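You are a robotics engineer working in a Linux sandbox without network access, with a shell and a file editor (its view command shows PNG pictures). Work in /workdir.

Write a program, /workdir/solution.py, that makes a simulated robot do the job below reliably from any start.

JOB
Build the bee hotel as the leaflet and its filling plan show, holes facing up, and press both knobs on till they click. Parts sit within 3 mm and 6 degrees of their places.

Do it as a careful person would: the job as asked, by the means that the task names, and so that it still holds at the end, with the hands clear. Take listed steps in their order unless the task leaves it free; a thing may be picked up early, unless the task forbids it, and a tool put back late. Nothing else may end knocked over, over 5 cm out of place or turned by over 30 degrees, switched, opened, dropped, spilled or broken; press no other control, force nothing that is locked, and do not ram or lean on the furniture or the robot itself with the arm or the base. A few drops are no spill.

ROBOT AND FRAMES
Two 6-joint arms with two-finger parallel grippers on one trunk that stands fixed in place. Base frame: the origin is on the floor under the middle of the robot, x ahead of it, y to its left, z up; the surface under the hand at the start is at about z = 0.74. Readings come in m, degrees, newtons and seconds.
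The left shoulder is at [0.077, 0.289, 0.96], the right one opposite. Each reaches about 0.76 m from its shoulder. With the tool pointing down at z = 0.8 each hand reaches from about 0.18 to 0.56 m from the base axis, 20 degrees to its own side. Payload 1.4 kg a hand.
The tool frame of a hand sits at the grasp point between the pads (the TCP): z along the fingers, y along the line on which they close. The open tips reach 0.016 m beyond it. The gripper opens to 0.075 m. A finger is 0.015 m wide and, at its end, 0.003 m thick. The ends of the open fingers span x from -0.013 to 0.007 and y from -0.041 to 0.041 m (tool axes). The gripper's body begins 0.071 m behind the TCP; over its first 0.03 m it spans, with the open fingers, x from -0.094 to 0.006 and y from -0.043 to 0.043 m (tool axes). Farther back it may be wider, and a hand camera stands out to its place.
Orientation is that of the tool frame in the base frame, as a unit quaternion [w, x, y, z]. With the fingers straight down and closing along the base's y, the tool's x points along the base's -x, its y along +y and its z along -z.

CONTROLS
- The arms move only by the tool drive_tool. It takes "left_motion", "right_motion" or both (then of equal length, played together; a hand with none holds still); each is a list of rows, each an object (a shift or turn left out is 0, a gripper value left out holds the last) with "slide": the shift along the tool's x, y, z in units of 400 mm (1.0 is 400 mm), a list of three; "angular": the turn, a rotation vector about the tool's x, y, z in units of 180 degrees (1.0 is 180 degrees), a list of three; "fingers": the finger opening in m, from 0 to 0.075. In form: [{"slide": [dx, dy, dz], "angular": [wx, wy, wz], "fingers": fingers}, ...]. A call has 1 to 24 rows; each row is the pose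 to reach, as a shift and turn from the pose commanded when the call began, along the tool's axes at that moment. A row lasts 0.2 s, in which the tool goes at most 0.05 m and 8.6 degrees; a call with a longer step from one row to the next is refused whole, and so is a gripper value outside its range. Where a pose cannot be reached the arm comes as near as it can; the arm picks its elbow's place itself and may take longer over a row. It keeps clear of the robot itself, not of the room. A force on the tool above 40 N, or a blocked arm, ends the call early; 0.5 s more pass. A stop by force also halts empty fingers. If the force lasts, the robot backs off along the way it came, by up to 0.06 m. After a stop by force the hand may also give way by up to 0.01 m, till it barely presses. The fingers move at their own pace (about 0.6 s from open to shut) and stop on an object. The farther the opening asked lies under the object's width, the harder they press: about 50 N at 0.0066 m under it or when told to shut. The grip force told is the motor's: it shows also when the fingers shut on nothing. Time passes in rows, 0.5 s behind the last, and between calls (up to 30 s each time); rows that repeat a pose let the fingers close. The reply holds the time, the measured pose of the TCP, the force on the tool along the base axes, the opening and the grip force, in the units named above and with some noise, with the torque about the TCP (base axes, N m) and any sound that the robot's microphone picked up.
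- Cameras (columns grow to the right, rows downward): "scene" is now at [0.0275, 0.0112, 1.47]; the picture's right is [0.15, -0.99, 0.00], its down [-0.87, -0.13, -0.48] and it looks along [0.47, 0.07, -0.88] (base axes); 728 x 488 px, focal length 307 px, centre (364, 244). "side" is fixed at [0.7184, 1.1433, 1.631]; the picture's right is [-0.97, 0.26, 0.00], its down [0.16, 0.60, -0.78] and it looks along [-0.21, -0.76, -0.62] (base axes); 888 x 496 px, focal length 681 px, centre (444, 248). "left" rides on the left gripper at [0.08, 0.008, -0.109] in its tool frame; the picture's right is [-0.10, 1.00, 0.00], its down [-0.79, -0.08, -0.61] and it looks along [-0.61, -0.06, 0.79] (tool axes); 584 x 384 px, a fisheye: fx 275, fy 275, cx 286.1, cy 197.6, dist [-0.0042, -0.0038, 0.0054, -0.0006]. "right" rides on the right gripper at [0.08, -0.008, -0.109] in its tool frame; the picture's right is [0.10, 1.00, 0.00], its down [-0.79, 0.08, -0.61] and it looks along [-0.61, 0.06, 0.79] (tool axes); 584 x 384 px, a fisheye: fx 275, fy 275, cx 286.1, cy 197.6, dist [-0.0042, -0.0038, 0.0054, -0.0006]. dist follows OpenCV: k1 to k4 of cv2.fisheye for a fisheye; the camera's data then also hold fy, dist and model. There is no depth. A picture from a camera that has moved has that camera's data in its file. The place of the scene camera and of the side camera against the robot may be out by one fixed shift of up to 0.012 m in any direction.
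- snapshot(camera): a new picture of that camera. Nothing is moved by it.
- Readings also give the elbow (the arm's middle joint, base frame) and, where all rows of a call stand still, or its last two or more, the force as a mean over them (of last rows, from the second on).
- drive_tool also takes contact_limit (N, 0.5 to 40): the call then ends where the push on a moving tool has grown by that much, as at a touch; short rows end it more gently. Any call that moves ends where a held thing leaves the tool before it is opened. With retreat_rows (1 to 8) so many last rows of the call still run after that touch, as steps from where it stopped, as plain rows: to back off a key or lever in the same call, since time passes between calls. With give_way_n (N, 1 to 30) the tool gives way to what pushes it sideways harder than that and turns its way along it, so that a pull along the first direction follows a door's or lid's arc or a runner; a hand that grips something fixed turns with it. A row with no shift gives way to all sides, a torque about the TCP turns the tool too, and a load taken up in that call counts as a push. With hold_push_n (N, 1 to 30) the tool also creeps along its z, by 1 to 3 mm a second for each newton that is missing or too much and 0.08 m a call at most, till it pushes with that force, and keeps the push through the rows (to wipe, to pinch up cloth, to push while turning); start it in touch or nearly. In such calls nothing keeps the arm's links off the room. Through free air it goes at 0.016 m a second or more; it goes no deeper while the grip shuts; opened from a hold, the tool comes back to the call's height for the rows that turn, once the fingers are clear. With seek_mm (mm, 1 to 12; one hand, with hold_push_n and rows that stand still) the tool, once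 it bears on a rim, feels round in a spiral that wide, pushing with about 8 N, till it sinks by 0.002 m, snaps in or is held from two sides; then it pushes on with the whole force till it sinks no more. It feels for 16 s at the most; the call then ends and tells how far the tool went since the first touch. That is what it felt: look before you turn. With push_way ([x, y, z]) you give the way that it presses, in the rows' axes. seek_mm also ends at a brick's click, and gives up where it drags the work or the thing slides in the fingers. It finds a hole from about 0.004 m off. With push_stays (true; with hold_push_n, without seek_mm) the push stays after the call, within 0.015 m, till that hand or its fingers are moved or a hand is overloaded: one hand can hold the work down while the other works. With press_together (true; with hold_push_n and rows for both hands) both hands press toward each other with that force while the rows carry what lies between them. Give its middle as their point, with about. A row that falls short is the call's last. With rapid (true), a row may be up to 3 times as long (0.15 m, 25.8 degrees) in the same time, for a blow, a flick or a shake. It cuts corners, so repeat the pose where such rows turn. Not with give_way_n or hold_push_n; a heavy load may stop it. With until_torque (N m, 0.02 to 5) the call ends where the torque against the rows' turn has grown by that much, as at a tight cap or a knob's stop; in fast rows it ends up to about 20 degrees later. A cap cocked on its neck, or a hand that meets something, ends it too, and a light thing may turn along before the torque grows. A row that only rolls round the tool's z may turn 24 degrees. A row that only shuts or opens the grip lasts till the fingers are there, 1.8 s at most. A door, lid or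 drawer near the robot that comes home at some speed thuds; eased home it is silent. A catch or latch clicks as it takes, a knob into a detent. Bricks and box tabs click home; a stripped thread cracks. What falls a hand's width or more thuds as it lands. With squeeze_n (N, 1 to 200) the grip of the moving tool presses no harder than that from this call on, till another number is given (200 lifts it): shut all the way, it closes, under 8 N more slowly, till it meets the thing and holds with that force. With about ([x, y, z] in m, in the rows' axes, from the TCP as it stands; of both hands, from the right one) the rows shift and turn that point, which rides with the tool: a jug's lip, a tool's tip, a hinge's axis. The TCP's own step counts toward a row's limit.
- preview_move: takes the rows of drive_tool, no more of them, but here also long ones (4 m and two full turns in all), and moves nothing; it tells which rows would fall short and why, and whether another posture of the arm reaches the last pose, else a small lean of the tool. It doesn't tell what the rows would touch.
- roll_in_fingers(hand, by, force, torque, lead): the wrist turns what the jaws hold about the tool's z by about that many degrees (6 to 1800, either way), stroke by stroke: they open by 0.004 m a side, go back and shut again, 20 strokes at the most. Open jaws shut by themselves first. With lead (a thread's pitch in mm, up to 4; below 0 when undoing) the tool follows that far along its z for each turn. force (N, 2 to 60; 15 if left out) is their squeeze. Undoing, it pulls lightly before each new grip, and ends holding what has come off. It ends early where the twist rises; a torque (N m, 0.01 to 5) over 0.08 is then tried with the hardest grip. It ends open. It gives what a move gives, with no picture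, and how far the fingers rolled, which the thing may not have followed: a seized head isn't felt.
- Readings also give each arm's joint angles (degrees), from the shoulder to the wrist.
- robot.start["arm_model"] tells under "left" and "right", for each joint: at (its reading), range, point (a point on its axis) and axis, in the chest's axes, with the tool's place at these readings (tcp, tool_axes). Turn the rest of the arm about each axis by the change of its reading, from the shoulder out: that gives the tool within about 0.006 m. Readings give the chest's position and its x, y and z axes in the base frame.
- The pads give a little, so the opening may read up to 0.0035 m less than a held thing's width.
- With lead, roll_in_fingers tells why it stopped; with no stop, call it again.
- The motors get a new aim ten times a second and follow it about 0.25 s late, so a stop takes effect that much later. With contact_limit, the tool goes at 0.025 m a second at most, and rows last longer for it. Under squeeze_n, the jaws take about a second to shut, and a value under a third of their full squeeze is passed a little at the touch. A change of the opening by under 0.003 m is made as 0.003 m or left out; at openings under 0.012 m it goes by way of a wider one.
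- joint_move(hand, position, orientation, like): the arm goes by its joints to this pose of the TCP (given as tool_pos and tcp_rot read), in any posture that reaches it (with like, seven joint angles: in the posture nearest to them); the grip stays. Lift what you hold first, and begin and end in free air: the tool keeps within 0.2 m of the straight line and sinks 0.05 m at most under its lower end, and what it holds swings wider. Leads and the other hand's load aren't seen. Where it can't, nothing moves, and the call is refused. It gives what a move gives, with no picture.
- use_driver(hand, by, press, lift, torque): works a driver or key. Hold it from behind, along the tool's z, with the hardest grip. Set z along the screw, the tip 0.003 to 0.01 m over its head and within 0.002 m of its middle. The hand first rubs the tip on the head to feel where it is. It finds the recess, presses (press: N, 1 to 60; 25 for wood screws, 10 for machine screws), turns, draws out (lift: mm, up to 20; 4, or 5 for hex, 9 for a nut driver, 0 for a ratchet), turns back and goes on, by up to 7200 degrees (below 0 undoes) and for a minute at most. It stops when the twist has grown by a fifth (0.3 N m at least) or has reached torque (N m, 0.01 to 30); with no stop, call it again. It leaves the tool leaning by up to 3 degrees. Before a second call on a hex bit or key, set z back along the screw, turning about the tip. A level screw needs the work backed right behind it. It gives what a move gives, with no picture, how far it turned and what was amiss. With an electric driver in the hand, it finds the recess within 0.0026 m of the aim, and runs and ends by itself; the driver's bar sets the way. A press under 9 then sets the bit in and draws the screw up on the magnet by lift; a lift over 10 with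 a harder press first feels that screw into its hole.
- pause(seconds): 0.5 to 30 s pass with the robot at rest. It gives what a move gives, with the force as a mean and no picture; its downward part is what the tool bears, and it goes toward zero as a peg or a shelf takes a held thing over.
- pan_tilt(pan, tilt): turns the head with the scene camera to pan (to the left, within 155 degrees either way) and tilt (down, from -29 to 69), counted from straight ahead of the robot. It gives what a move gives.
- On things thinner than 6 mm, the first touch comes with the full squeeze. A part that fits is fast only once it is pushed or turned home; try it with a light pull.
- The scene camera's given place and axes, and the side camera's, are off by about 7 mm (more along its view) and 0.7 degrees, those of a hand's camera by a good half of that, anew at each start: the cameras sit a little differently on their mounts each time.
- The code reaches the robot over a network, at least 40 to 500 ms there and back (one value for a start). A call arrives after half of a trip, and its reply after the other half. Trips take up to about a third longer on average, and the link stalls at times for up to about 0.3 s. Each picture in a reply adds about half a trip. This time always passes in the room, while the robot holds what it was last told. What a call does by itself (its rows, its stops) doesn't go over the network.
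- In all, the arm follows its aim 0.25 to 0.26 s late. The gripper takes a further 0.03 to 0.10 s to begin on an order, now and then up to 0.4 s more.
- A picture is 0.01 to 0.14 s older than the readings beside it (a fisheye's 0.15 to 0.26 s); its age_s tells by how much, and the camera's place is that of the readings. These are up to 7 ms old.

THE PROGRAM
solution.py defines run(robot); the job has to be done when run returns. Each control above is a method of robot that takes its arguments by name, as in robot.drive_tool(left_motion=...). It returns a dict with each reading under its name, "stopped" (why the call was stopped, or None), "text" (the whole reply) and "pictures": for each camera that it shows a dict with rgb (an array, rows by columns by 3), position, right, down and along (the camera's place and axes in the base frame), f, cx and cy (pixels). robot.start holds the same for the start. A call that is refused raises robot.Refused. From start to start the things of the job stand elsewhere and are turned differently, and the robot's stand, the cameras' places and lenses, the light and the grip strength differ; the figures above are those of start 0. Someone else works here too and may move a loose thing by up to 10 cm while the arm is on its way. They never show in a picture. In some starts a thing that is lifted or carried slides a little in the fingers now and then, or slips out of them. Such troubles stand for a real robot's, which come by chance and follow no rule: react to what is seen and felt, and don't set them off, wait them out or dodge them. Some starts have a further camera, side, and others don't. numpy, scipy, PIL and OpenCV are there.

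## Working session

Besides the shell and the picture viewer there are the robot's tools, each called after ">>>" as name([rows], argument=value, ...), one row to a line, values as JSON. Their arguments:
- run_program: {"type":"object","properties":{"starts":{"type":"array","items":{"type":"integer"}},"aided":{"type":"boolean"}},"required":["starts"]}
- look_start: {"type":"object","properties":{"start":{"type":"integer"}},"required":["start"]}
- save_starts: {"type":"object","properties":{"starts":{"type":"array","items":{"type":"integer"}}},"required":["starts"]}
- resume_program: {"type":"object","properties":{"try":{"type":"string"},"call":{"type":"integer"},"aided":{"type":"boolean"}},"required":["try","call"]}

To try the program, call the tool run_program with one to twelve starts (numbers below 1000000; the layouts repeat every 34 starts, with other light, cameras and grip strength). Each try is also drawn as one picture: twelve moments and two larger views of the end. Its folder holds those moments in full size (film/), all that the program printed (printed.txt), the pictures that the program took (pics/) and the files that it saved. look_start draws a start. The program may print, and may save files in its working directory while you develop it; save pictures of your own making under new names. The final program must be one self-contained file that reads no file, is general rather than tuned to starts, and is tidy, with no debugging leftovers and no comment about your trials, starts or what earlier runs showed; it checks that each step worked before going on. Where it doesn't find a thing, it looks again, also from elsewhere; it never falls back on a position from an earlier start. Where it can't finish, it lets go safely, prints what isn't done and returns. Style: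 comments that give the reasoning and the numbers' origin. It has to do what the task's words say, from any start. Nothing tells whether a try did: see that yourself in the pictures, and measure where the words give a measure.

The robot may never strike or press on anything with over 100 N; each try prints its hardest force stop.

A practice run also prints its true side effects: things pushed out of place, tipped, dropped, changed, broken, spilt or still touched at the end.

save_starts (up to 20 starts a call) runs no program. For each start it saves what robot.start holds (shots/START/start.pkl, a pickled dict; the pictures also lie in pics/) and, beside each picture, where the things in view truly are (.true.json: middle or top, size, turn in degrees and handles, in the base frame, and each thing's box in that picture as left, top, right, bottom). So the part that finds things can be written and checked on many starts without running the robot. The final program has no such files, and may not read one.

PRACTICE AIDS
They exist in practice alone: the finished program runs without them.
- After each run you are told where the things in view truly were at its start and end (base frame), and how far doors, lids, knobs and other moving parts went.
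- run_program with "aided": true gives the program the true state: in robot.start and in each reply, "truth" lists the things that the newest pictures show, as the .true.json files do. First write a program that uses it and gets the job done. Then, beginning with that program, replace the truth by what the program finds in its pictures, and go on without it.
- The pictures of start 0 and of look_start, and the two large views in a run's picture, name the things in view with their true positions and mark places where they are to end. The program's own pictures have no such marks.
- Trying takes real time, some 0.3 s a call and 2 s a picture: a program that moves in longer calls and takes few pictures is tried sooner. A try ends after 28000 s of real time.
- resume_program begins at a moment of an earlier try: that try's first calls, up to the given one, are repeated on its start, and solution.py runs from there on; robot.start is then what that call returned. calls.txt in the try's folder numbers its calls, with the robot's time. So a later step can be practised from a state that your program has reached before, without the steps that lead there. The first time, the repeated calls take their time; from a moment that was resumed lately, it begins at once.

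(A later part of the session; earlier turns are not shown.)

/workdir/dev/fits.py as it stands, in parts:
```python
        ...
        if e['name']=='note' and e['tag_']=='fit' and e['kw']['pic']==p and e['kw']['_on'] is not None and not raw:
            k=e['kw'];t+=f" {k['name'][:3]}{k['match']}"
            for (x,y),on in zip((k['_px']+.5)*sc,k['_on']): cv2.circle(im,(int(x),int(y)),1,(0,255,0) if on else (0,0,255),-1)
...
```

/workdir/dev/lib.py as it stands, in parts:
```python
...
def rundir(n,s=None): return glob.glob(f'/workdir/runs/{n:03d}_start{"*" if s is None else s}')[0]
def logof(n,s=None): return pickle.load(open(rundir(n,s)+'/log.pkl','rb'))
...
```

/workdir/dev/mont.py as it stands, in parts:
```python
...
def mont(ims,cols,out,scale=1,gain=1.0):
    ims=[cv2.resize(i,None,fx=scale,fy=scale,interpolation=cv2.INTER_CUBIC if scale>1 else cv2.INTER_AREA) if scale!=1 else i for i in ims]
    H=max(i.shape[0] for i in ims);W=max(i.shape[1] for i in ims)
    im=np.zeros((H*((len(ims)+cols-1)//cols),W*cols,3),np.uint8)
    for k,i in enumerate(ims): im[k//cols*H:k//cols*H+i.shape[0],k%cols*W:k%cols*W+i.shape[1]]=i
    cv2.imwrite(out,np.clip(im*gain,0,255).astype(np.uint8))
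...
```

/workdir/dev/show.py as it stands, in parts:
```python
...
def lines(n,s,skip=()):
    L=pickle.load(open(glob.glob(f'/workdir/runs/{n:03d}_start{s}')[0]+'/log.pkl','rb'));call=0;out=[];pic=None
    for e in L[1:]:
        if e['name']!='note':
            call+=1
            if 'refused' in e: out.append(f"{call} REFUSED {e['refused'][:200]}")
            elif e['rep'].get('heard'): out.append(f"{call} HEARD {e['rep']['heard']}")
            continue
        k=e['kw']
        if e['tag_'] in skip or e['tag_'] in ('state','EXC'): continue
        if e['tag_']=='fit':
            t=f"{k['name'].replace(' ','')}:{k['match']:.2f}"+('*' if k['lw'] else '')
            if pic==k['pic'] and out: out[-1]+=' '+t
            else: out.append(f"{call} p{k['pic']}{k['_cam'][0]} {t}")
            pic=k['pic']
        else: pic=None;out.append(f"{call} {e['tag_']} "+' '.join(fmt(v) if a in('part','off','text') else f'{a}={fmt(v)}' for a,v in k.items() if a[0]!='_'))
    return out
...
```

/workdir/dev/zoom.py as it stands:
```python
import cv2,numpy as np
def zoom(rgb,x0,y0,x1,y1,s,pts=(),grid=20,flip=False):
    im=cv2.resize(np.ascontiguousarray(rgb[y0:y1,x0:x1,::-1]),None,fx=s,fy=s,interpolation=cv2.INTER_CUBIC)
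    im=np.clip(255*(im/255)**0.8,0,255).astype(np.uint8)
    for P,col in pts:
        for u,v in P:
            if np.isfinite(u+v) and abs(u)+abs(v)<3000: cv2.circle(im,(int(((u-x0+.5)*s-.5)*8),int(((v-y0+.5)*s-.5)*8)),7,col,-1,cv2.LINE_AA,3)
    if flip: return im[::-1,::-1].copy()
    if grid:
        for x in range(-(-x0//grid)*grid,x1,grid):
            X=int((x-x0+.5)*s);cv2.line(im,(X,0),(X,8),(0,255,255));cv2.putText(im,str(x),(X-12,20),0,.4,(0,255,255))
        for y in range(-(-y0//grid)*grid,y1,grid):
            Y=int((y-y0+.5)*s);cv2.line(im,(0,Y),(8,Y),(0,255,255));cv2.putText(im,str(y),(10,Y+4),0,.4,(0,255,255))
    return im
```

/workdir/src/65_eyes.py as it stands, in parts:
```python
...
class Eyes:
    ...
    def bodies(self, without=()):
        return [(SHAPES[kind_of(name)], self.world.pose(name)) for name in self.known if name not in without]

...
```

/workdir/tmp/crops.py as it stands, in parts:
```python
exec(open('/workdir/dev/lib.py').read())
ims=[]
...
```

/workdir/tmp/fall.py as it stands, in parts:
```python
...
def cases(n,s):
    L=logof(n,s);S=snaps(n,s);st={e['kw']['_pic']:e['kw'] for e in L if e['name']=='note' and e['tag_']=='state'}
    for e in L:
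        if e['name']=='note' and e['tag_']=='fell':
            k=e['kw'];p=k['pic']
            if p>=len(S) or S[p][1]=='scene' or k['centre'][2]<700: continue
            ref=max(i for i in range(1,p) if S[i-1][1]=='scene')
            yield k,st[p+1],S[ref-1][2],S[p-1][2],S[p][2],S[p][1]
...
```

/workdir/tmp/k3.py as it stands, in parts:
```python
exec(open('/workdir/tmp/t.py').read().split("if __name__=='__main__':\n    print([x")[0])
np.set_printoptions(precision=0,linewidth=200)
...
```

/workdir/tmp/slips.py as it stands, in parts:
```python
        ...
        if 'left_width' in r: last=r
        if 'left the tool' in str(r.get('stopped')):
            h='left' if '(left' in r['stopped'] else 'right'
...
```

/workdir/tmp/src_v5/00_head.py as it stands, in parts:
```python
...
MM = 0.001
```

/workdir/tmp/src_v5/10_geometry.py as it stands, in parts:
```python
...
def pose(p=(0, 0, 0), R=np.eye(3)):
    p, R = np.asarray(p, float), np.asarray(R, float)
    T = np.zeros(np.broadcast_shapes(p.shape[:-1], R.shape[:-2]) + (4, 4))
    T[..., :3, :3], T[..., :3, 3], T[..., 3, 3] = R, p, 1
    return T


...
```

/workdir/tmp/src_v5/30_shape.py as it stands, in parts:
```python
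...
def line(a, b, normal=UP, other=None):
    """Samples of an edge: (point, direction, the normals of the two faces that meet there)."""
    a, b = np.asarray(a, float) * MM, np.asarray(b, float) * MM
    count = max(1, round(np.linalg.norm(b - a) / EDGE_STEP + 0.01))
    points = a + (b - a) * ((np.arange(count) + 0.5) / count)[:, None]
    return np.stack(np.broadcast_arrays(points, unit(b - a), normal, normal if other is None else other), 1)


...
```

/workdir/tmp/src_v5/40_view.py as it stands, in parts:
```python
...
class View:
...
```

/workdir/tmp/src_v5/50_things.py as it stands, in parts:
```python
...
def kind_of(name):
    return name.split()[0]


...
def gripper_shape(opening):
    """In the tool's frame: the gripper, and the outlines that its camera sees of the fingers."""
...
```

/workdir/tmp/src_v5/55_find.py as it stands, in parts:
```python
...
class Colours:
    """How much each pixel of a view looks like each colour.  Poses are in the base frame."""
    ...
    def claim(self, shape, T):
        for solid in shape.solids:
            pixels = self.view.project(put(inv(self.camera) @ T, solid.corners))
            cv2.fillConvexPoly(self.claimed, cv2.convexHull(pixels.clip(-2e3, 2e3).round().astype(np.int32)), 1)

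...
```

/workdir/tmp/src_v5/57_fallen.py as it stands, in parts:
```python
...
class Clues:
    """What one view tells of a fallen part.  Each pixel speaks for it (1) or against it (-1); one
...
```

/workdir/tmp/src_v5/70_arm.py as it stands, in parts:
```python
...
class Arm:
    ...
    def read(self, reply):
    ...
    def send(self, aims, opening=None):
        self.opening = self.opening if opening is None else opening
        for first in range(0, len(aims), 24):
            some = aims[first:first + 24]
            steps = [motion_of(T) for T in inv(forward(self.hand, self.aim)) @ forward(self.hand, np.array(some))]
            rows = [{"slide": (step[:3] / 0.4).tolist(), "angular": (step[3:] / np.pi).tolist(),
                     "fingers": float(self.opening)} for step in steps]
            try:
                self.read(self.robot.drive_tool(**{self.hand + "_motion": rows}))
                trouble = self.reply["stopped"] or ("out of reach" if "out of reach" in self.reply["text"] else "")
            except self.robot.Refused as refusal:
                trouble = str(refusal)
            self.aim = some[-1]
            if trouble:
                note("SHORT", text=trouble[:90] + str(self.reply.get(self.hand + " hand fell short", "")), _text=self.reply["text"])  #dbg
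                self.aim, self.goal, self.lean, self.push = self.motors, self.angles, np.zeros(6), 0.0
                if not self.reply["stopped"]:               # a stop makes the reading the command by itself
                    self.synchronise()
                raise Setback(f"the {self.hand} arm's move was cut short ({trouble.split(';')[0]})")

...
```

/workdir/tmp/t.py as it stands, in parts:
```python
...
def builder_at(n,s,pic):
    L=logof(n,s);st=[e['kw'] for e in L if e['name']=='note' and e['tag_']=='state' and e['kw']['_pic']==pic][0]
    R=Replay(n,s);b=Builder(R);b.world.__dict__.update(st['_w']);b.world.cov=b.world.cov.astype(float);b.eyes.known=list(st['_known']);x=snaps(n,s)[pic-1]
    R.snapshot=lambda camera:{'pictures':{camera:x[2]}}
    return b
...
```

```bash
cd /workdir; cat dev/lib.py | head -70; python3 - <<'EOF'
import pickle
L=pickle.load(open('/workdir/runs/022_start4/log.pkl','rb'))
S=[e for e in L if e['name']=='snapshot']
tr=S[-1]['rep']['truth']
print([t for t in tr if 'clay' in t['name']])
EOF
cat tmp/t.py tmp/fall2.py
```

```text
# dev helpers on top of the src modules
import glob,pickle,json,time,sys,os
for _f in sorted(glob.glob('/workdir/src/*.py')): exec(compile(open(_f).read(),_f,'exec'))
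exec(open('/workdir/dev/zoom.py').read())
sys.path.insert(0,'/workdir/dev'); from mont import mont
from scipy.spatial import cKDTree
np.set_printoptions(precision=4,suppress=True,linewidth=170)
def rundir(n,s=None): return glob.glob(f'/workdir/runs/{n:03d}_start{"*" if s is None else s}')[0]
def logof(n,s=None): return pickle.load(open(rundir(n,s)+'/log.pkl','rb'))
def truth(s):
    th={}
    for f in glob.glob(f'/workdir/shots/{s}/pics/*.true.json'):
        for t in json.load(open(f))['things']: th[(t['name'],tuple(t['centre']))]=t
    return list(th.values())
def shot(s): return pickle.load(open(f'/workdir/shots/{s}/start.pkl','rb'))
def snaps(n,s=None):
    """(call, camera, picture, last readings, truth) for each snapshot of a run"""
    L=logof(n,s);d=rundir(n,s);out=[]
    if 'tag' in L[0]:
        for i,e in enumerate(L):
            if 'left_width' in e: rd=e
            if i and e['pics']:
                for c,p in e['pics'].items(): out.append((i,c,p,rd,e.get('truth')))
        return out
    F=sorted((f for f in glob.glob(d+'/pics/*.png') if not os.path.basename(f).startswith('000')),key=lambda f:int(os.path.basename(f).split('_')[0]))
    for i,e in enumerate(L):
        if 'rep' not in e: continue
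        if 'left_width' in e['rep']: rd=e['rep']
        if e['name']=='snapshot':
            for c,p in e['rep']['pictures'].items():
                f=F.pop(0) if F else None
                if f and c in f: out.append((i,c,dict(p,rgb=cv2.imread(f)[...,::-1].copy()),rd,e['rep'].get('truth')))
    return out
def toolof(rd,h):
    w,x,y,z=rd[h+'_tcp_rot'];return pose(rd[h+'_tool_pos'],Rotation.from_quat([x,y,z,w]).as_matrix())
def tpose(t): return pose([t['centre'][0],t['centre'][1],t['foot_top_z'][0]],turn(2,t.get('yaw',0)*DEG))
def over(view,fits,s=1.5,crop=None,flip=True):
    P=[(f.pixels[f.on_edge],(0,255,0)) for f in fits if hasattr(f,'pixels')]+[(f.pixels[~f.on_edge],(0,0,255)) for f in fits if hasattr(f,'pixels')]
    H,W=view.usable.shape;b=(0,0,W,H)
    if crop:
        px=np.vstack([p for p,_ in P]);c=(px.min(0)+px.max(0))/2;r=np.ptp(px,axis=0).max()/2+8;s=crop/2/r
        b=(max(0,int(c[0]-r)),max(0,int(c[1]-r)),min(W,int(c[0]+r)),min(H,int(c[1]+r)))
    return zoom(np.clip(view.image,0,255).astype(np.uint8),*b,s,P,0,flip and view.fisheye is not None)
def bundle(build,P,views,free,plan=(3,3,2,2,1.5,1,1,1),prior=2.):
    """views: [[(view,arg,screens)],T,T0,C]; build(P,arg)->Shape; parameters in mm"""
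    P=dict(P);P0=dict(P);n=len(free)
    for sig in plan:
        H=np.eye(n)/prior**2;b=np.array([P0[k]-P[k] for k in free])/prior**2;st=[];qs=[];cache={}
        for grp,T,T0,C in views:
            W0=np.linalg.inv(C);A=W0.copy();B=np.zeros((6,n));a=W0@motion_of(inv(T)@T0)
            for view,arg,scr in grp:
                if arg not in cache: cache[arg]=[build(P,arg)]+[build({**P,k:P[k]+0.01},arg) for k in free]
                M=cache[arg];X,D=view.showing(M[0],T,scr)
                if len(X)<8: continue
                uv,nn,J=view.linearised(T,X,D);J=(nn[:,None]@J)[:,0];r,g=view.nearest_edges(uv,nn,sig);w=g**2/(g**2+36)/(1+(r/(0.8*sig))**2)**2
                qs.append(np.mean((abs(r)<1)&(g>4)));K=[]
                for m in M[1:]:
                    Y=m.outline(inv(T)[:3,3])[0];d,i=cKDTree(Y).query(X);K.append(((Y[i]-X)*J[:,:3]).sum(1)/0.01*(d<1e-4))
                K=np.array(K).T;A+=J.T@(J*w[:,None]);B+=J.T@(K*w[:,None]);a+=J.T@(w*r);H+=K.T@(K*w[:,None]);b+=K.T@(w*r)
            Ai=np.linalg.inv(A);H-=B.T@Ai@B;b-=B.T@Ai@a;st.append((Ai,a,B))
        d=np.linalg.solve(H,b)
        for k,x in zip(free,d):P[k]+=x
        for v,s in zip(views,st): v[1]=v[1]@motion(s[0]@(s[1]-s[2]@d))
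    sd=np.sqrt(np.diag(np.linalg.inv(H)))
    print('q %.3f'%np.mean(qs),' '.join(f'{k}={P[k]:.2f}({s:.2f})' for k,s in zip(free,sd)))
    return P
def kindof(n): return [k for a,k in (('log','log'),('drill','block'),('clay','clay'),('reed','reeds'),('guard','guard'),('long','long'),('short','short'),('knob','knob')) if a in n][0]
[{'name': 'clay block', 'centre': [0.489, 0.209, 0.762], 'size': [0.044, 0.044, 0.085], 'yaw': -14.0, 'tilt': 90, 'foot_top_z': [0.74, 0.784]}]
exec(open('/workdir/dev/replay.py').read().split("if __name__")[0])
def off(T): return 0
# offline: the planner and the rack search on a logged state
def builder_at(n,s,pic):
    L=logof(n,s);st=[e['kw'] for e in L if e['name']=='note' and e['tag_']=='state' and e['kw']['_pic']==pic][0]
    R=Replay(n,s);b=Builder(R);b.world.__dict__.update(st['_w']);b.world.cov=b.world.cov.astype(float);b.eyes.known=list(st['_known']);x=snaps(n,s)[pic-1]
    R.snapshot=lambda camera:{'pictures':{camera:x[2]}}
    return b
if __name__=='__main__':
    print([x for x in enumerate([c for _,c,*_ in snaps(13,48)],1) if x[1]=='scene'][:8])
    b=builder_at(13,48,9);print('long 2' in b.eyes.known);b.eyes.forget('long 2');b.eyes.forget('short 1');t=time.time();b.eyes.survey('scene');print(time.time()-t,b.eyes.held_by('rack'))
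    for s,pic in ((54,4),(47,4)):
        b=builder_at(13,s,pic);t=time.time();part,seat,takes,leaves=b.choose(b.steps['long dividers']);print(part,time.time()-t,takes.round(0),leaves.round(0),sep='\n')
        for p in ('long 1','long 2'): print(p,b.take_merits(p,b.world.pose(p)).round(0).tolist())
        t=time.time();w,spot,there=b.stopover(part,takes,leaves);print(w,spot.pose[:3,3],time.time()-t)
    b=builder_at(13,54,max(i for i,c in enumerate([c for _,c,*_ in snaps(13,54)],1) if c=='scene' and i<30));print(b.eyes.held_by('rack'));v=b.eyes.picture('scene')
    for T in IN_RACK.values():
        for n in ('long 1','short 1'):
            old=b.world.parent[n],b.world.local[n];b.world.add(n,'rack',T,4*SLOT_PLAY);print(n,T[1,3],round(b.eyes.fit(v,n,0).match,2),end='; ');b.world.add(n,*old,spread(1,1))
exec(open('/workdir/tmp/fall.py').read().split("if __name__=='__main__':\n  ims")[0])
ims=[]
for s in eval(sys.argv[1]):
    for k,st,ref,sc,hp,hand in cases(20,s):
        name=k['part']
        if kind_of(name) not in sys.argv[2]: continue
        b,v0,v1,v2=setup(20,s,st,ref,sc,hp,hand);t=time.time()
        cs=[Colours(v1,b.world.pose(v1.camera),v0),Colours(v2,b.world.pose(v2.camera))]
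        for c in cs:
            for sh,T in b.eyes.bodies(['robot']): c.claim(sh,T)
        cs[1].claim(gripper_shape(0.075)[0],b.world.pose(hand))
        cl=[Clues(c,name) for c in cs];o='';best=[]
        for flat in (1,0):
            P,sc_=fallen_poses(name,cl,b.eyes.bodies(),flat);T=P[0];best.append(T)
            o+=f" | {sc_[0]:.2f} e{np.linalg.norm(put(T,middle_of(name))/MM-k['centre']):.0f} t{np.arccos(np.clip(T[2,2],-1,1))/DEG:.0f}"
        print(s,k['pic'],name,f"z{k['centre'][2]-740:.0f} t{k['tilt']}",o,flush=True)
        for c in cl:
            x,y=c.view.project(put(c.back,k['centre']*MM));r=50 if c is cl[0] else 100;z=90/r
            im=cv2.getRectSubPix((255*(c.view.image/255)**.75).clip(0,255).astype(np.uint8)[...,::-1].copy(),(2*r,2*r),(float(x),float(y)));im=cv2.resize(im,(180,180),interpolation=cv2.INTER_CUBIC)
            T=c.back@best[1];pts=SHAPES[kind_of(name)].outline(inv(T)[:3,3])[0]
            for u,v in (c.view.project(put(T,pts[::2]))-[x,y]+r)*z: cv2.circle(im,(int(u),int(v)),0,(0,255,0),-1)
            cv2.putText(im,f"{s}/{k['pic']} {name[:3]}",(2,12),0,.4,(0,255,255),1);ims.append(im)
mont(ims,10,'/workdir/tmp/a.png')
```

```bash
cd /workdir && cat > dev/drops.py <<'EOF'
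# drops.py RUN START [maxlines] [skip]: compact trace from each loss of a part till it is seated, with the truth
import sys,pickle,glob,numpy as np
def kindof(n): return [k for a,k in (('log','log'),('drill','block'),('clay','clay'),('reed','reeds'),('guard','guard'),('long','long'),('short','short'),('knob','knob')) if a in n][0]
def trace(n,s):
    L=pickle.load(open(glob.glob(f'/workdir/runs/{n:03d}_start{s}')[0]+'/log.pkl','rb'));out=[];part=None;pic=0;tr=[];held=None;last=None;line='';call=0
    for e in L[1:]:
        if e['name']!='note': call+=1
        if e['name']=='snapshot' and 'rep' in e:
            pic+=1;tr=e['rep'].get('truth',[]);cam=e['kw']['camera'];continue
        if e['name']!='note': continue
        k=e['kw'];t=e['tag_']
        if t=='grip': held=k['part']
        if t=='DROP' or t=='SETBACK' and 'left the tool' in k['text']:
            part=held;last=None;out.append(line);line=f'== {s} c{call} {part} {k.get("mode","slip")}:'
        if not part: continue
        if t=='fit' and k['name']==part: line+=f" p{k['pic']}{k['_cam'][0]}:{k['match']:.2f}"+'*'*k['lw']
        if t=='state' and part in k['_w']['local']: st=k
        if t=='fallen' and k['part']==part:
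            same=[x for x in tr if kindof(x['name'])==part.split()[0]]
            x=min(same,key=lambda x:np.linalg.norm(np.array(x['centre'])*1e3-k['at'])) if same else None
            line+=f" F{'f' if k['flat'] else 'x'}{k['merit']:.0f} t{np.degrees(np.arccos(np.clip(k['z'][2],-1,1))):.0f}"
            if x: line+=f" e{np.linalg.norm(np.array(x['centre'])*1e3-k['at']):.0f}"+(f" (T z{x['centre'][2]*1e3-740:.0f} t{x.get('tilt',0)})" if x!=last else '');last=x
        if t=='ends': line+=f" E{k['facing']:.0f}/{k['ratio']:.0f}"
        if t=='choose': line+=f" [{k['part'][:2]}{k['part'][-1]} h{k['hand']} {k['pitch']:.0f}°/{k['n']} {k['take']:.0f},{k['leave']:.0f} {'H' if isinstance(k['to'],str) else 'lie%.0f'%k['lie']}]"
        if t=='grip': line+=f" G{k['width']:.0f}"
        if t=='SETBACK' and 'purpose' not in k['text']: line+=' !'+k['text'].replace(part,'').replace("the right arm's move was cut short",'R').replace("the left arm's move was cut short",'L').replace('stopped in row','row').strip()[:22]+';'
        if t=='placed': line+=' placed'
        if t=='choose' and k['part']!=part and 'H]' in line and ' placed' in line[line.rindex('H] ') if 'H] ' in line else 0:]: part=None
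    return out[1:]+[line]
if __name__=='__main__':
    n=int(sys.argv[1]);w=int(sys.argv[3]) if len(sys.argv)>3 else 330
    for s in eval(sys.argv[2]):
        for l in trace(n,s): print(l[:w])
EOF
python3 dev/drops.py 22 "range(12)" 360
```

```text
== 0 c93 short 2 low: p20r:0.74 Fx105 t143 e9 (T z40 t46) p20s:0.51 [sh2 h1 40°/18 5,4 lie0] p21r:0.46 !is not where it was; [sh2 h1 15°/9 12,9 H] p24r:0.55* p25r:0.40 !is not where it was; p27r:0.82 Fx111 t50 e67 (T z36 t8) p27s:0.64 [sh2 h1 24°/9 5,9 H] p28r:0.70* p29r:0.61 G0 !the fingers missed; [sh2 h1 15°/9 10,9 H] p32r:0.59* p33r:0.40 !is not where it
== 1 c117 short 2 way: p26r:0.93 Ff232 t90 e9 (T z6 t90) p26s:0.93 [sh2 h1 32°/18 8,10 lie0] p27r:0.91 p28r:0.94 G42 p29r:0.85 p30r:0.76 p31r:0.95* placed [sh2 h1 48°/18 4,4 lie1] p33r:0.97 p34r:0.82 G42 p35r:0.88 p36r:0.89 p37r:0.00 placed [sh2 h1 15°/9 12,9 H] p39r:0.98 p40r:0.99 G11 p41r:0.79 p42r:0.85 p43r:1.00 placed [cly h0 15°/9 14,14 H]
== 1 c288 block 3 low: p66r:0.90 Ff182 t90 e10 (T z22 t90) p66s:0.89 E-50/79 [bl3 h1 48°/18 -9,-8 lie0] p67r:0.87 E-89/77 p68r:0.00 !is not where it was; p70r:0.89 Ff178 t90 e10 p70s:0.90 E-50/78 [bl3 h1 48°/18 -11,-8 lie0] p71r:0.86 E-89/76 p72r:0.00 !is not where it was; p74r:0.87 Fx165 t90 e11 p74s:0.93 E-57/82 [bl3 h0 40°/18 -12,10 lie0] p75l:0.64 E41/55
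== 2 c169 block 1 way: p38l:0.91 Ff239 t90 e14 (T z22 t90) p38s:0.94 E-63/72 [bl1 h0 22°/18 13,13 lie0] p39l:0.87 E-68/72 p40l:0.92* E-82/72 G43 p41l:0.86 p42l:0.91 p43l:0.95 placed [bl1 h0 48°/9 13,7 H] p45l:0.00 !is not where it was; p48l:0.97 Ff181 t90 e8 (T z22 t90) p48s:1.00 [bl1 h0 48°/9 11,7 H] p49l:0.00 !is not where it was; p52l:0.85 [bl1 h1 15°/9 -
== 3 c27 long 1 way: p8r:0.65 Ff136 t90 e190 (T z44 t10) p8s:0.73 [lo1 h1 40°/18 -13,-13 lie1] p9r:0.00 !is not where it was; p11r:0.59 Fx109 t86 e194 p11s:0.58 [lo1 h0 0°/18 12,12 lie0] p12l:0.24 !is not where it was; p14r:0.57 Fx115 t110 e193 p14s:0.61 [lo1 h0 22°/18 -1,-3 lie1] p15l:0.24 !is not where it was; p17r:0.67 Ff137 t90 e193 p17s:0.71 [lo1 h0 -40
== 4 c57 long 1 way: p14r:0.63 Ff151 t0 e16 (T z43 t9) p14s:0.73 [lo1 h1 15°/9 3,5 H] p15r:0.62* p16r:0.68 G11 p17r:0.52 p18r:0.57 p19r:0.51 p20r:0.50 p21r:0.49 p22r:0.53 p23r:0.52 p24r:0.60 !does not go in; p25r:0.49 p26r:0.52 p27r:1.00 placed [lo1 h1 5°/9 12,14 H] p29r:0.96 p30r:0.98 G11 p31r:0.88 p32r:0.77 p33r:0.98 placed [sh1 h1 15°/9 14,9 H]
== 4 c264 clay low: p50l:0.93 Ff262 t90 e11 (T z26 t90) p50s:1.00 [cly h0 22°/18 4,6 lie0] p51l:0.94 E-68/83 p52l:0.90 E-82/82 G44 p53l:0.60 p54l:0.77 p55l:0.93 placed [cly h0 48°/9 13,13 H] p57l:0.00 !is not where it was; p59l:0.99 Ff188 t90 e11 (T z22 t90) p59s:0.81 [cly h0 0°/18 12,12 lie0] p60l:1.00 p61l:0.74 E48/75 !has its holes at the o; [cly h0 48°/9
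== 5 c28 long 1 low: [lo1 h0 15°/9 12,5 H] p9l:0.91 p10l:0.97 G11 p11l:0.77 p12l:0.82 p13l:0.93 placed [lo2 h0 15°/9 11,5 H]
== 5 c114 short 1 way: p24r:0.77 Fx166 t82 e5 (T z22 t88) p24s:0.95 [sh1 h0 -15°/9 -2,6 lie1] !L (out of reach); !L (out of reach); [sh1 h0 -5°/9 -3,12 lie1] !L (out of reach); !L (out of reach); !L (out of reach); !L (out of reach);
== 6 c141 clay low: p32l:0.93 Ff258 t90 e14 (T z26 t90) p32s:0.92 E-42/67 [cly h0 -22°/18 10,7 lie1] p33l:0.79 p34l:0.98 G44 p35l:0.82 p36l:0.92 p37l:0.86 placed [cly h0 24°/9 14,14 H] p39l:0.72* E78/96 !has its holes at the o; [cly h0 -32°/18 14,14 lie0] p41l:1.00 p42l:0.92 G44 p43l:1.00 p44l:0.98 p45l:0.98 placed [cly h0 48°/9 13,13 H] p47l:0.00 !is not wh
== 7 c168 block 1 low: p38l:0.96 Ff253 t90 e4 (T z22 t90) p38s:0.92 [bl1 h0 0°/18 12,12 lie0] p39l:0.96 p40l:0.84 E-45/79 G43 p41l:0.77 p42l:0.74 p43l:0.97 placed [bl1 h0 48°/9 4,7 H] p45l:0.78 E55/43 p46l:0.94 E44/51 G43 p47l:0.57 p48l:0.60 p49l:0.88 placed [bl2 h1 15°/9 14,14 H]
== 7 c262 block 3 slip: !R (row 14 (right hand); p60r:1.00 Ff277 t90 e11 (T z22 t90) p60s:0.94 [bl3 h1 48°/9 13,5 H] p61r:0.62 E53/82 !has its holes at the o; [bl3 h1 0°/18 12,12 lie0] p63r:0.91 p64r:0.88 E47/66 !has its holes at the o; [bl3 h1 48°/9 11,5 H] p66r:0.65 E53/82 !has its holes at the o; [bl3 h1 0°/18 10,12 lie0] p68r:0.97 p69r:0.82 E47/71 !has i
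== 8 c28 long 2 way: p8r:0.94 Ff146 t180 e335 (T z52 t15) p8s:0.00 [lo2 h0 48°/18 0,3 lie0] p9l:0.59 p10l:0.00 !is not where it was; p12r:0.68 Ff120 t0 e324 p12s:0.00 [lo2 h0 -32°/18 -4,-3 lie1] p13l:0.00 !is not where it was; p15r:0.87 Fx130 t147 e233 p15s:0.94 [lo2 h1 40°/18 -8,3 lie0] !R (row 12 (right hand); !R (row 3 (right hand):; !R (row 8 (right hand
== 9 c193 block 1 low: p38r:0.99 Ff248 t90 e6 (T z22 t90) p38s:0.96 E-56/46 [bl1 h1 22°/18 9,13 lie0] p39r:0.82 E68/63 p40r:0.86 E81/34 G43 p41r:0.79 p42r:0.84 p43r:0.83 placed [bl1 h1 32°/18 14,14 lie1] p45r:0.85 E78/56 p46r:0.88 E90/24 G43 p47r:0.91 p48r:0.91 p49r:1.00 placed [bl1 h1 5°/9 13,14 H] p51r:0.93 E92/23 p52r:0.92 E89/27 G43 p53r:0.82 p54r:0.84 p
== 9 c299 block 2 low: p64l:0.78 Ff252 t90 e16 (T z22 t90) p64s:0.69 [bl2 h0 40°/18 -12,14 lie1] p65l:0.56 E84/71 !has its holes at the o; [bl2 h0 -32°/18 -12,14 lie1] p67l:0.95 p68l:0.97* !L (row 8 (left hand): ; [bl2 h0 32°/18 -12,10 lie1] p70l:0.84 E62/57 p71l:0.85 E76/47 !something keeps the ha; [bl2 h0 -40°/18 -14,14 lie1] p73l:0.98 p74l:0.93 !something
== 10 c28 long 2 low: p8r:0.89 Fx157 t44 e16 (T z40 t48) p8s:0.88 [lo2 h1 32°/18 6,10 lie1] p9r:0.96 p10r:0.91 G43 p11r:0.94 p12r:0.97 p13r:0.00 placed [lo2 h1 5°/9 12,14 H] p15r:0.74 p16r:0.87 G11 p17r:0.86 p18r:0.81 p19r:0.83* placed [lo1 h1 5°/9 14,12 H]
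== 10 c196 short 1 low: p38r:0.90 Fx187 t95 e16 (T z28 t90) p38s:0.92 [sh1 h1 0°/18 12,12 lie0] p39r:0.95 p40r:0.80 G43 p41r:0.89 p42r:0.91 p43r:0.95 placed [sh1 h1 0°/18 10,12 lie0] p45r:0.92 p46r:0.91 G0 !the fingers missed; p48l:0.94 [sh1 h1 40°/9 -3,6 lie1] p49r:0.44* !is not where it was; p51l:0.84 [sh1 h0 -15°/9 -3,12 lie1] p52l:0.62 !L (out of reach);
== 11 c27 long 2 low: p8r:0.91 Fx169 t43 e11 (T z40 t48) p8s:0.96 [lo2 h1 32°/18 7,10 lie1] p9r:0.90 p10r:0.88 G43 p11r:0.88 p12r:0.93 p13r:0.00 placed [lo2 h1 5°/9 12,14 H] p15r:0.93 p16r:0.74 G11 p17r:0.89 p18r:0.81 p19r:0.99 placed [lo1 h1 15°/9 14,5 H]
== 11 c191 clay low: p42l:0.95 [cly h0 24°/9 14,14 H] p43l:0.95 E75/30 p44l:0.86 E70/30 G44 p45l:0.82 p46l:0.84 p47l:0.88 placed [bl1 h0 15°/9 14,14 H]
== 11 c239 block 1 low: p52l:0.90 Fx265 t90 e4 (T z22 t90) p52s:1.00 [bl1 h0 48°/9 12,7 H] p53l:0.89 E52/61 p54l:0.98 G43 p55l:0.91 p56l:0.88 p57l:0.92 placed [bl2 h1 15°/9 14,14 H]
== 11 c292 block 2 way: p62r:0.82 Fx177 t80 e6 (T z38 t81) p62s:0.84 E62/47 [bl2 h1 40°/18 14,12 lie1] p63r:0.91 E86/16 p64r:0.89 E94/6 G43 p65r:0.96 p66r:0.98 p67r:1.00 placed [bl2 h1 24°/9 14,14 H] p69r:0.95 E77/25 p70r:0.97 E72/14 G43
== 11 c334 block 2 slip: !R (row 8 (right hand):; p72r:0.95 Ff280 t90 e6 (T z22 t90) p72s:0.98 [bl2 h1 48°/9 13,4 H] p73r:0.86 E54/47 p74r:0.94 E42/65 G43 p75r:0.75 p76r:0.77 p77r:0.78 placed [bl3 h1 15°/9 14,14 H]
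== 11 c433 log 1 low: p94l:0.94 [lo1 h0 32°/9 13,13 H] p95l:1.00 E67/13 p96l:0.92 E60/20 G42 p97l:0.98 p98l:0.90 p99l:0.96 placed [re2 h1 24°/9 14,8 H]
== 11 c482 reeds 2 low: p104r:0.89 Ff134 t90 e7 (T z22 t90) p104s:0.99 [re2 h1 -40°/18 10,13 lie0] p105r:0.91 E-51/68 p106r:0.86 G42 p107r:0.89 p108r:0.90 p109r:0.92 placed [re2 h1 57°/9 10,7 H] p111r:0.95 E43/49 p112r:0.86 G42 p113r:0.92 p114r:0.86 p115r:0.80 placed [re1 h1 15°/9 14,7 H]
== 11 c585 reeds 3 low: p126r:0.94 Ff196 t90 e6 (T z22 t90) p126s:0.95 E59/41 [re3 h1 40°/18 14,14 lie1] p127r:0.93 E84/36 p128r:0.75 E94/13 G42 p129r:0.72 p130r:0.81 p131r:0.90 placed [re3 h1 32°/9 11,6 H] p133r:0.89 E69/44 p134r:0.85 E63/42 G42 p135r:0.79 p136r:0.81 p137r:0.84 placed [gud h0 32°/9 13,13 H]
== 11 c655 guard low: p142l:0.94 [gud h1 32°/9 13,13 H] p143r:0.91 p144r:0.79 G15
== 11 c675 guard slip: !R (row 8 (right hand):; p146l:0.90 [gud h0 40°/9 13,13 H] p147l:0.85 p148l:0.68 G15 p149l:0.74 p150l:0.73 p151l:0.79* placed [kn1 h0 15°/9 14,14 H]
== 11 c720 knob 1 low: p156l:1.00 [kn1 h0 32°/9 13,9 H] p157l:1.00 E67/89 p158l:1.00 E49/77 G22 p159l:0.93 p160l:0.93 p161l:1.00 placed [kn2 h0 40°/9 12,12 lie1]
== 11 c793 knob 2 low: p172l:0.70 Ff207 t180 e2 (T z12 t89) p172s:0.90 E-82/89 [kn2 h1 15°/9 14,14 H] p173r:0.64 E85/89 p174r:0.46 !is not where it was; p176l:0.68 Ff239 t180 e3 p176s:0.90 E-83/89 [kn2 h1 24°/9 14,14 H] p177r:0.62 E77/91 p178r:0.52* !is not where it was; p180l:0.67 Ff212 t180 e4 p180s:0.90 E-82/89 [kn2 h1 -5°/9 13,13 H] p181r:0.71 E98/92 p18
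```

```bash
cd /workdir && cat > dev/multi.py <<'EOF'
# multi.py RUN "[(start,pic),...]" cols scale [raw] : pictures of several tries with their fits -> tmp/a.png
exec(open('/workdir/dev/lib.py').read())
a=sys.argv;ims=[];sc=float(a[4]);raw=len(a)>5
for s,p in eval(a[2]):
    L=logof(int(a[1]),s);F=sorted((f for f in glob.glob(rundir(int(a[1]),s)+'/pics/*.png') if not os.path.basename(f).startswith('000')),key=lambda f:int(os.path.basename(f).split('_')[0]))
    im=cv2.imread(F[p-1]);im=np.clip(255*(im/255)**.75,0,255).astype(np.uint8);im=cv2.resize(im,None,fx=sc,fy=sc,interpolation=cv2.INTER_CUBIC);t=f'{s}/{p}'
    for e in L:
        if e['name']=='note' and e['tag_']=='fit' and e['kw']['pic']==p and e['kw']['_on'] is not None and not raw:
            k=e['kw'];t+=f" {k['name'][:3]}{k['match']}"
            for (x,y),on in zip((k['_px']+.5)*sc,k['_on']): cv2.circle(im,(int(x),int(y)),1,(0,255,0) if on else (0,0,255),-1)
    if 'scene' not in F[p-1]: im=im[::-1,::-1].copy()
    else: im=im[int(70*sc):int(454*sc),int(72*sc):int(656*sc)].copy()
    cv2.putText(im,t,(2,16),0,.5,(0,255,255),1);ims.append(im)
mont(ims,int(a[3]),'/workdir/tmp/a.png')
EOF
python3 dev/multi.py 22 "[(2,45),(1,66),(1,68),(0,20),(3,8),(8,8),(4,14),(11,172),(11,174)]" 3 0.85
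```

```text
(no output)
```

View /workdir/tmp/a.png

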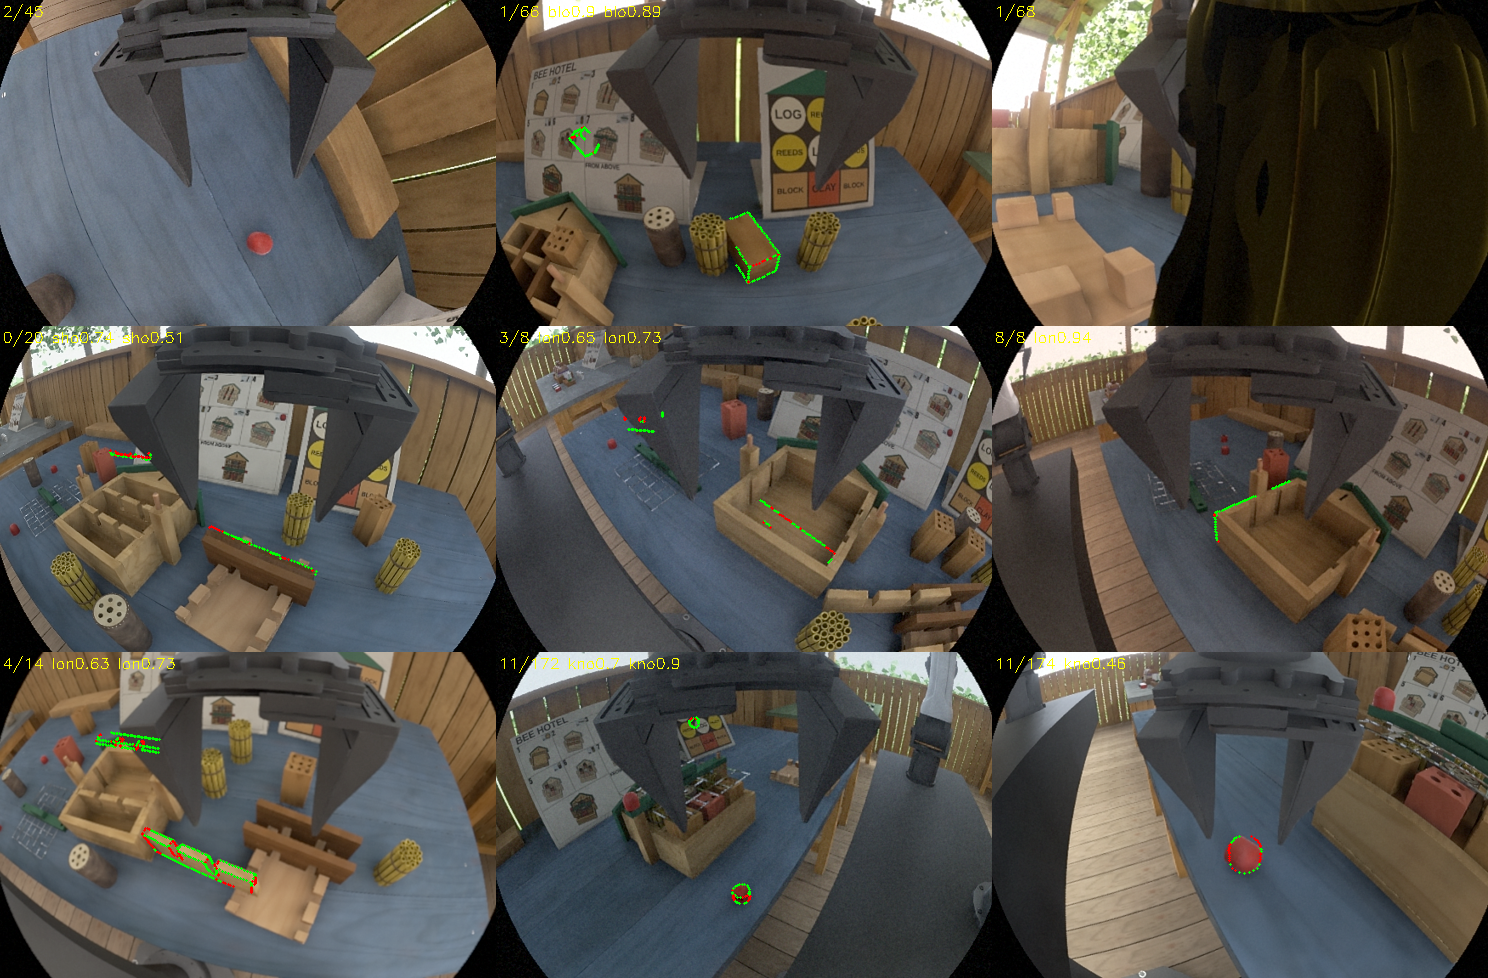

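```bash
cd /workdir && cat dev/replay.py | head -30; cat > tmp/c.py <<'EOF'
exec(open('/workdir/tmp/t.py').read().split("if __name__=='__main__':\n    print([x")[0])
import functools
snaps=functools.lru_cache(2)(snaps)
def losses(n,s):
    """(part, before pic, scene pic, [hand pics], truth, release point)"""
    L=logof(n,s);pic=0;out=[];held=None;before=None;cur=None;S=snaps(n,s);at=None
    for e in L[1:]:
        if e['name']=='snapshot' and 'rep' in e:
            pic+=1;cam=e['kw']['camera']
            if cur and cam=='scene' and cur['scene'] is None: cur['scene']=pic;cur['truth']=e['rep'].get('truth')
            elif cur and cam!='scene' and cur['scene']: cur['hand'].append(pic)
            elif cur and cam=='scene': cur=None
            if cam=='scene' and before is None: before=pic
        if e['name']=='drive_tool' and 'rep' in e: rd=e['rep']
        if e['name']!='note': continue
        k=e['kw'];t=e['tag_']
        if t=='grip': held=k['part']
        if t=='choose': cur=None;hand=('left','right')[k['hand']]
        if t=='placed': before=None
        if t=='DROP' or t=='SETBACK' and 'left the tool' in k['text']:
            cur=dict(part=held,before=before,scene=None,hand=[],at=np.array(rd[hand+'_tool_pos']));out.append(cur)
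    for c in out:
        if c.get('truth'):
            old=S[c['before']-1][4];same=[x for x in c['truth'] if kindof(x['name'])==kind_of(c['part'])]
            c['true']=max(same,key=lambda x:min([np.linalg.norm(np.subtract(x['centre'],y['centre'])) for y in old if y['name']==x['name']]+[9])) if same else None
    return [c for c in out if c['scene']]
def colours_at(n,s,pic,before=None):
    b=builder_at(n,s,pic);x=snaps(n,s)[pic-1];v=View(x[2],x[1]+' camera')
    c=Colours(v,b.world.pose(v.camera),View(snaps(n,s)[before-1][2]) if before else None)
    for sh,T in b.eyes.bodies(['robot']): c.claim(sh,T)
    if x[1]!='scene': c.claim(gripper_shape(0.075)[0],b.world.pose(x[1]))
    return b,c
if __name__=='__main__':
    ims=[]
    for s,i in ((3,0),(8,0),(0,0)):
        c=losses(22,s)[i];print(c['part'],c['before'],c['scene'],c['hand'],c['at'],c['true'])
        b,col=colours_at(22,s,c['scene'],c['before']);cl=Clues(col,c['part'])
        cr=lambda a:cv2.resize(a[130:370,240:620],None,fx=1.3,fy=1.3)
        ims+=[cr(col.view.image.astype(np.uint8)[...,::-1].copy()),cr(np.dstack([col.changed*255]*3).astype(np.uint8)),cr(np.dstack([(cl.votes+1)*127]*3).astype(np.uint8))]
    mont(ims,3,'/workdir/tmp/a.png')
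EOF
python3 tmp/c.py
```

```text
# replay.py RUN START: runs the current sources against a recorded try, as far as the calls agree
exec(open('/workdir/dev/lib.py').read())
class Diverged(Exception): pass
class Replay:
    class Refused(Exception): pass
    def __init__(s,n,st,strict=True):
        s.L=[e for e in logof(n,st) if e['name']!='note'];s.start=s.L[0]['rep'];s.i=0;s.strict=strict;s.npic=0
        s.F=sorted((f for f in glob.glob(rundir(n,st)+'/pics/*.png') if not os.path.basename(f).startswith('000')),key=lambda f:int(os.path.basename(f).split('_')[0]))
    def __getattr__(s,name):
        def call(**kw):
            s.i+=1
            if s.i>=len(s.L): raise Diverged('end of log')
            e=s.L[s.i]
            if e['name']!=name: raise Diverged(f'call {s.i}: {name} instead of {e["name"]}')
            if 'refused' in e: raise s.Refused(e['refused'])
            rep=dict(e['rep'])
            if name=='snapshot':
                rep['pictures']={c:dict(p,rgb=cv2.imread(s.F[s.npic])[...,::-1].copy()) for c,p in rep['pictures'].items()};s.npic+=1
            return rep
        return call
NOTES=[];DBG={}
def note(tag,**kw): NOTES.append((tag,kw))
def note_state(eyes): pass
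def note_fit(eyes,view,name,fit,lw): NOTES.append(('fit',dict(name=name,fit=fit,view=view,lw=lw)))
if __name__=='__main__':
    R=Replay(int(sys.argv[1]),sys.argv[2])
    try: run(R)
    except Diverged as e: print('diverged',e)
    print(' '.join(f"{k['name']}:{k['fit'].match:.2f}" for t,k in NOTES[-30:] if t=='fit'))
long 1 1 7 [8] [ 0.3426 -0.3323  0.9457] {'name': 'long divider', 'centre': [0.344, -0.33, 0.784], 'size': [0.172, 0.012, 0.06], 'yaw': -64.0, 'tilt': 10, 'foot_top_z': [0.74, 0.827]}
long 2 1 7 [8] [ 0.3827 -0.1898  0.9477] {'name': 'long divider', 'centre': [0.403, -0.239, 0.792], 'size': [0.172, 0.012, 0.06], 'yaw': -94.0, 'tilt': 15, 'foot_top_z': [0.74, 0.844]}
short 2 16 19 [20] [ 0.4679 -0.2027  0.8847] {'name': 'short divider', 'centre': [0.448, -0.192, 0.78], 'size': [0.16, 0.012, 0.06], 'yaw': -97.0, 'tilt': 46, 'foot_top_z': [0.755, 0.805]}
```

View /workdir/tmp/a.png

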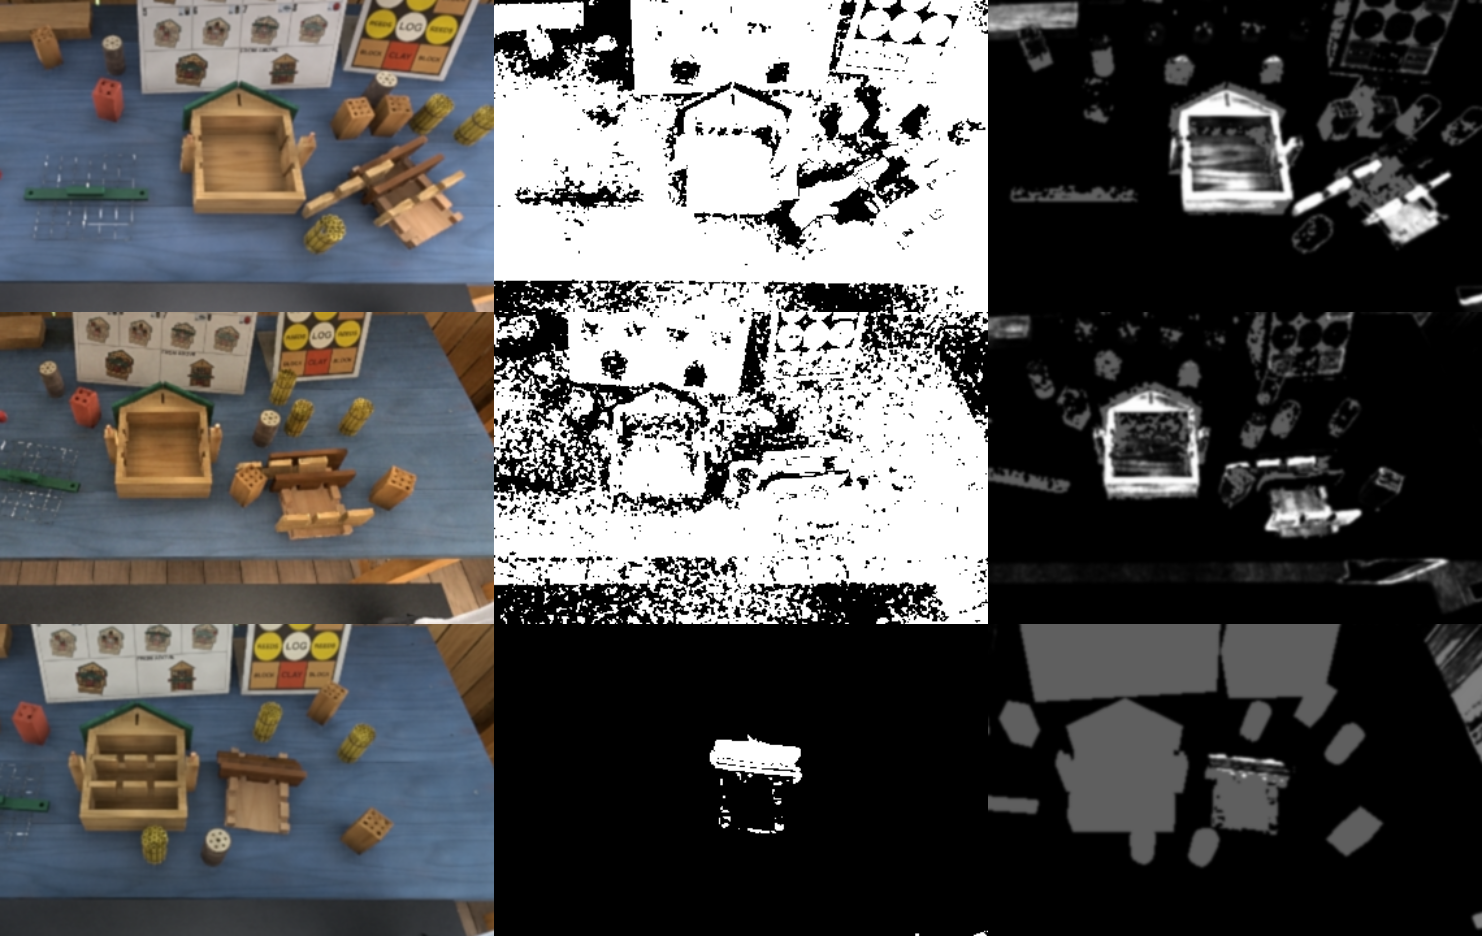

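```bash
cd /workdir && sed -n 1,22p tmp/fall.py; cat > tmp/mkcases.py <<'EOF'
exec(open('/workdir/tmp/c.py').read().split("if __name__=='__main__':\n    ims=[]")[0])
exec(open('/workdir/tmp/fall.py').read().split("\n",1)[1].split("if __name__=='__main__':\n  ims")[0])
def state(n,s,pic): return [e['kw'] for e in logof(n,s) if e['name']=='note' and e['tag_']=='state' and e['kw']['_pic']==pic][0]
out=[]
def add(n,s,name,ref,sc,hp,true,at):
    S=snaps(n,s)
    out.append(dict(id=f'{n}/{s}/{sc}',name=name,before=S[ref-1][2],scene=S[sc-1][2],close=[(S[p-1][1],S[p-1][2],state(n,s,p)) for p in hp],state=state(n,s,sc),true=true,at=at))
for s in range(12):
    for c in losses(22,s):
        if c['true'] and c['hand']: add(22,s,c['part'],c['before'],c['scene'],c['hand'][:1],c['true'],c['at'])
add(21,108,'short 1',16,19,[20],dict(centre=[0.328,-0.273,0.792],tilt=5),np.array([.303,-.253,.9]))
for s in range(8):
    D=[e['kw'] for e in logof(20,s) if e['name']=='note' and e['tag_']=='drop']
    for k,st,ref,sc,hp,hand in cases(20,s):
        add(20,s,k['part'],ref,sc,[hp],dict(centre=k['centre']*MM,tilt=k['tilt']),[d for d in D if d['part']==k['part']][0]['at']*MM)
pickle.dump(out,open('/workdir/tmp/cases.pkl','wb'));print(len(out),collections.Counter(kind_of(c['name']) for c in out))
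print(sorted(int(np.linalg.norm((np.array(c['true']['centre'])-c['at'])[:2])/MM) for c in out))
EOF
python3 tmp/mkcases.py
```

```text
exec(open('/workdir/dev/replay.py').read().split("if __name__")[0])
def off(T): return 0
def cases(n,s):
    L=logof(n,s);S=snaps(n,s);st={e['kw']['_pic']:e['kw'] for e in L if e['name']=='note' and e['tag_']=='state'}
    for e in L:
        if e['name']=='note' and e['tag_']=='fell':
            k=e['kw'];p=k['pic']
            if p>=len(S) or S[p][1]=='scene' or k['centre'][2]<700: continue
            ref=max(i for i in range(1,p) if S[i-1][1]=='scene')
            yield k,st[p+1],S[ref-1][2],S[p-1][2],S[p][2],S[p][1]
def setup(n,s,st,ref,sc,hp,hand):
    b=Builder(Replay(n,s));b.world.__dict__.update({k:(dict(v) if isinstance(v,dict) else v) for k,v in st['_w'].items()});b.world.cov=b.world.cov.astype(float);b.eyes.known=list(st['_known'])
    for h in b.hands: h.width=st['_width'][h.hand]
    return b,View(ref,'scene camera'),View(sc,'scene camera'),View(hp,hand+' camera')
if __name__=='__main__':
  ims=[]
  for s in eval(sys.argv[1]):
    for k,st,ref,sc,hp,hand in cases(20,s):
        name=k['part'];b,v0,v1,v2=setup(20,s,st,ref,sc,hp,hand);t=time.time()
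        cs=[Colours(v1,b.world.pose(v1.camera),v0),Colours(v2,b.world.pose(v2.camera))]
        for c in cs:
            for sh,T in b.eyes.bodies(['robot']): c.claim(sh,T)Traceback (most recent call last):
  File "/workdir/tmp/mkcases.py", line 15, in <module>
    add(20,s,k['part'],ref,sc,[hp],dict(centre=k['centre']*MM,tilt=k['tilt']),[d for d in D if d['part']==k['part']][0]['at']*MM)
    ~~~^^^^^^^^^^^^^^^^^^^^^^^^^^^^^^^^^^^^^^^^^^^^^^^^^^^^^^^^^^^^^^^^^^^^^^^^^^^^^^^^^^^^^^^^^^^^^^^^^^^^^^^^^^^^^^^^^^^^^^^^^^
  File "/workdir/tmp/mkcases.py", line 7, in add
    out.append(dict(id=f'{n}/{s}/{sc}',name=name,before=S[ref-1][2],scene=S[sc-1][2],close=[(S[p-1][1],S[p-1][2],state(n,s,p)) for p in hp],state=state(n,s,sc),true=true,at=at))
                                                          ~~~^~
TypeError: unsupported operand type(s) for -: 'dict' and 'int'
```

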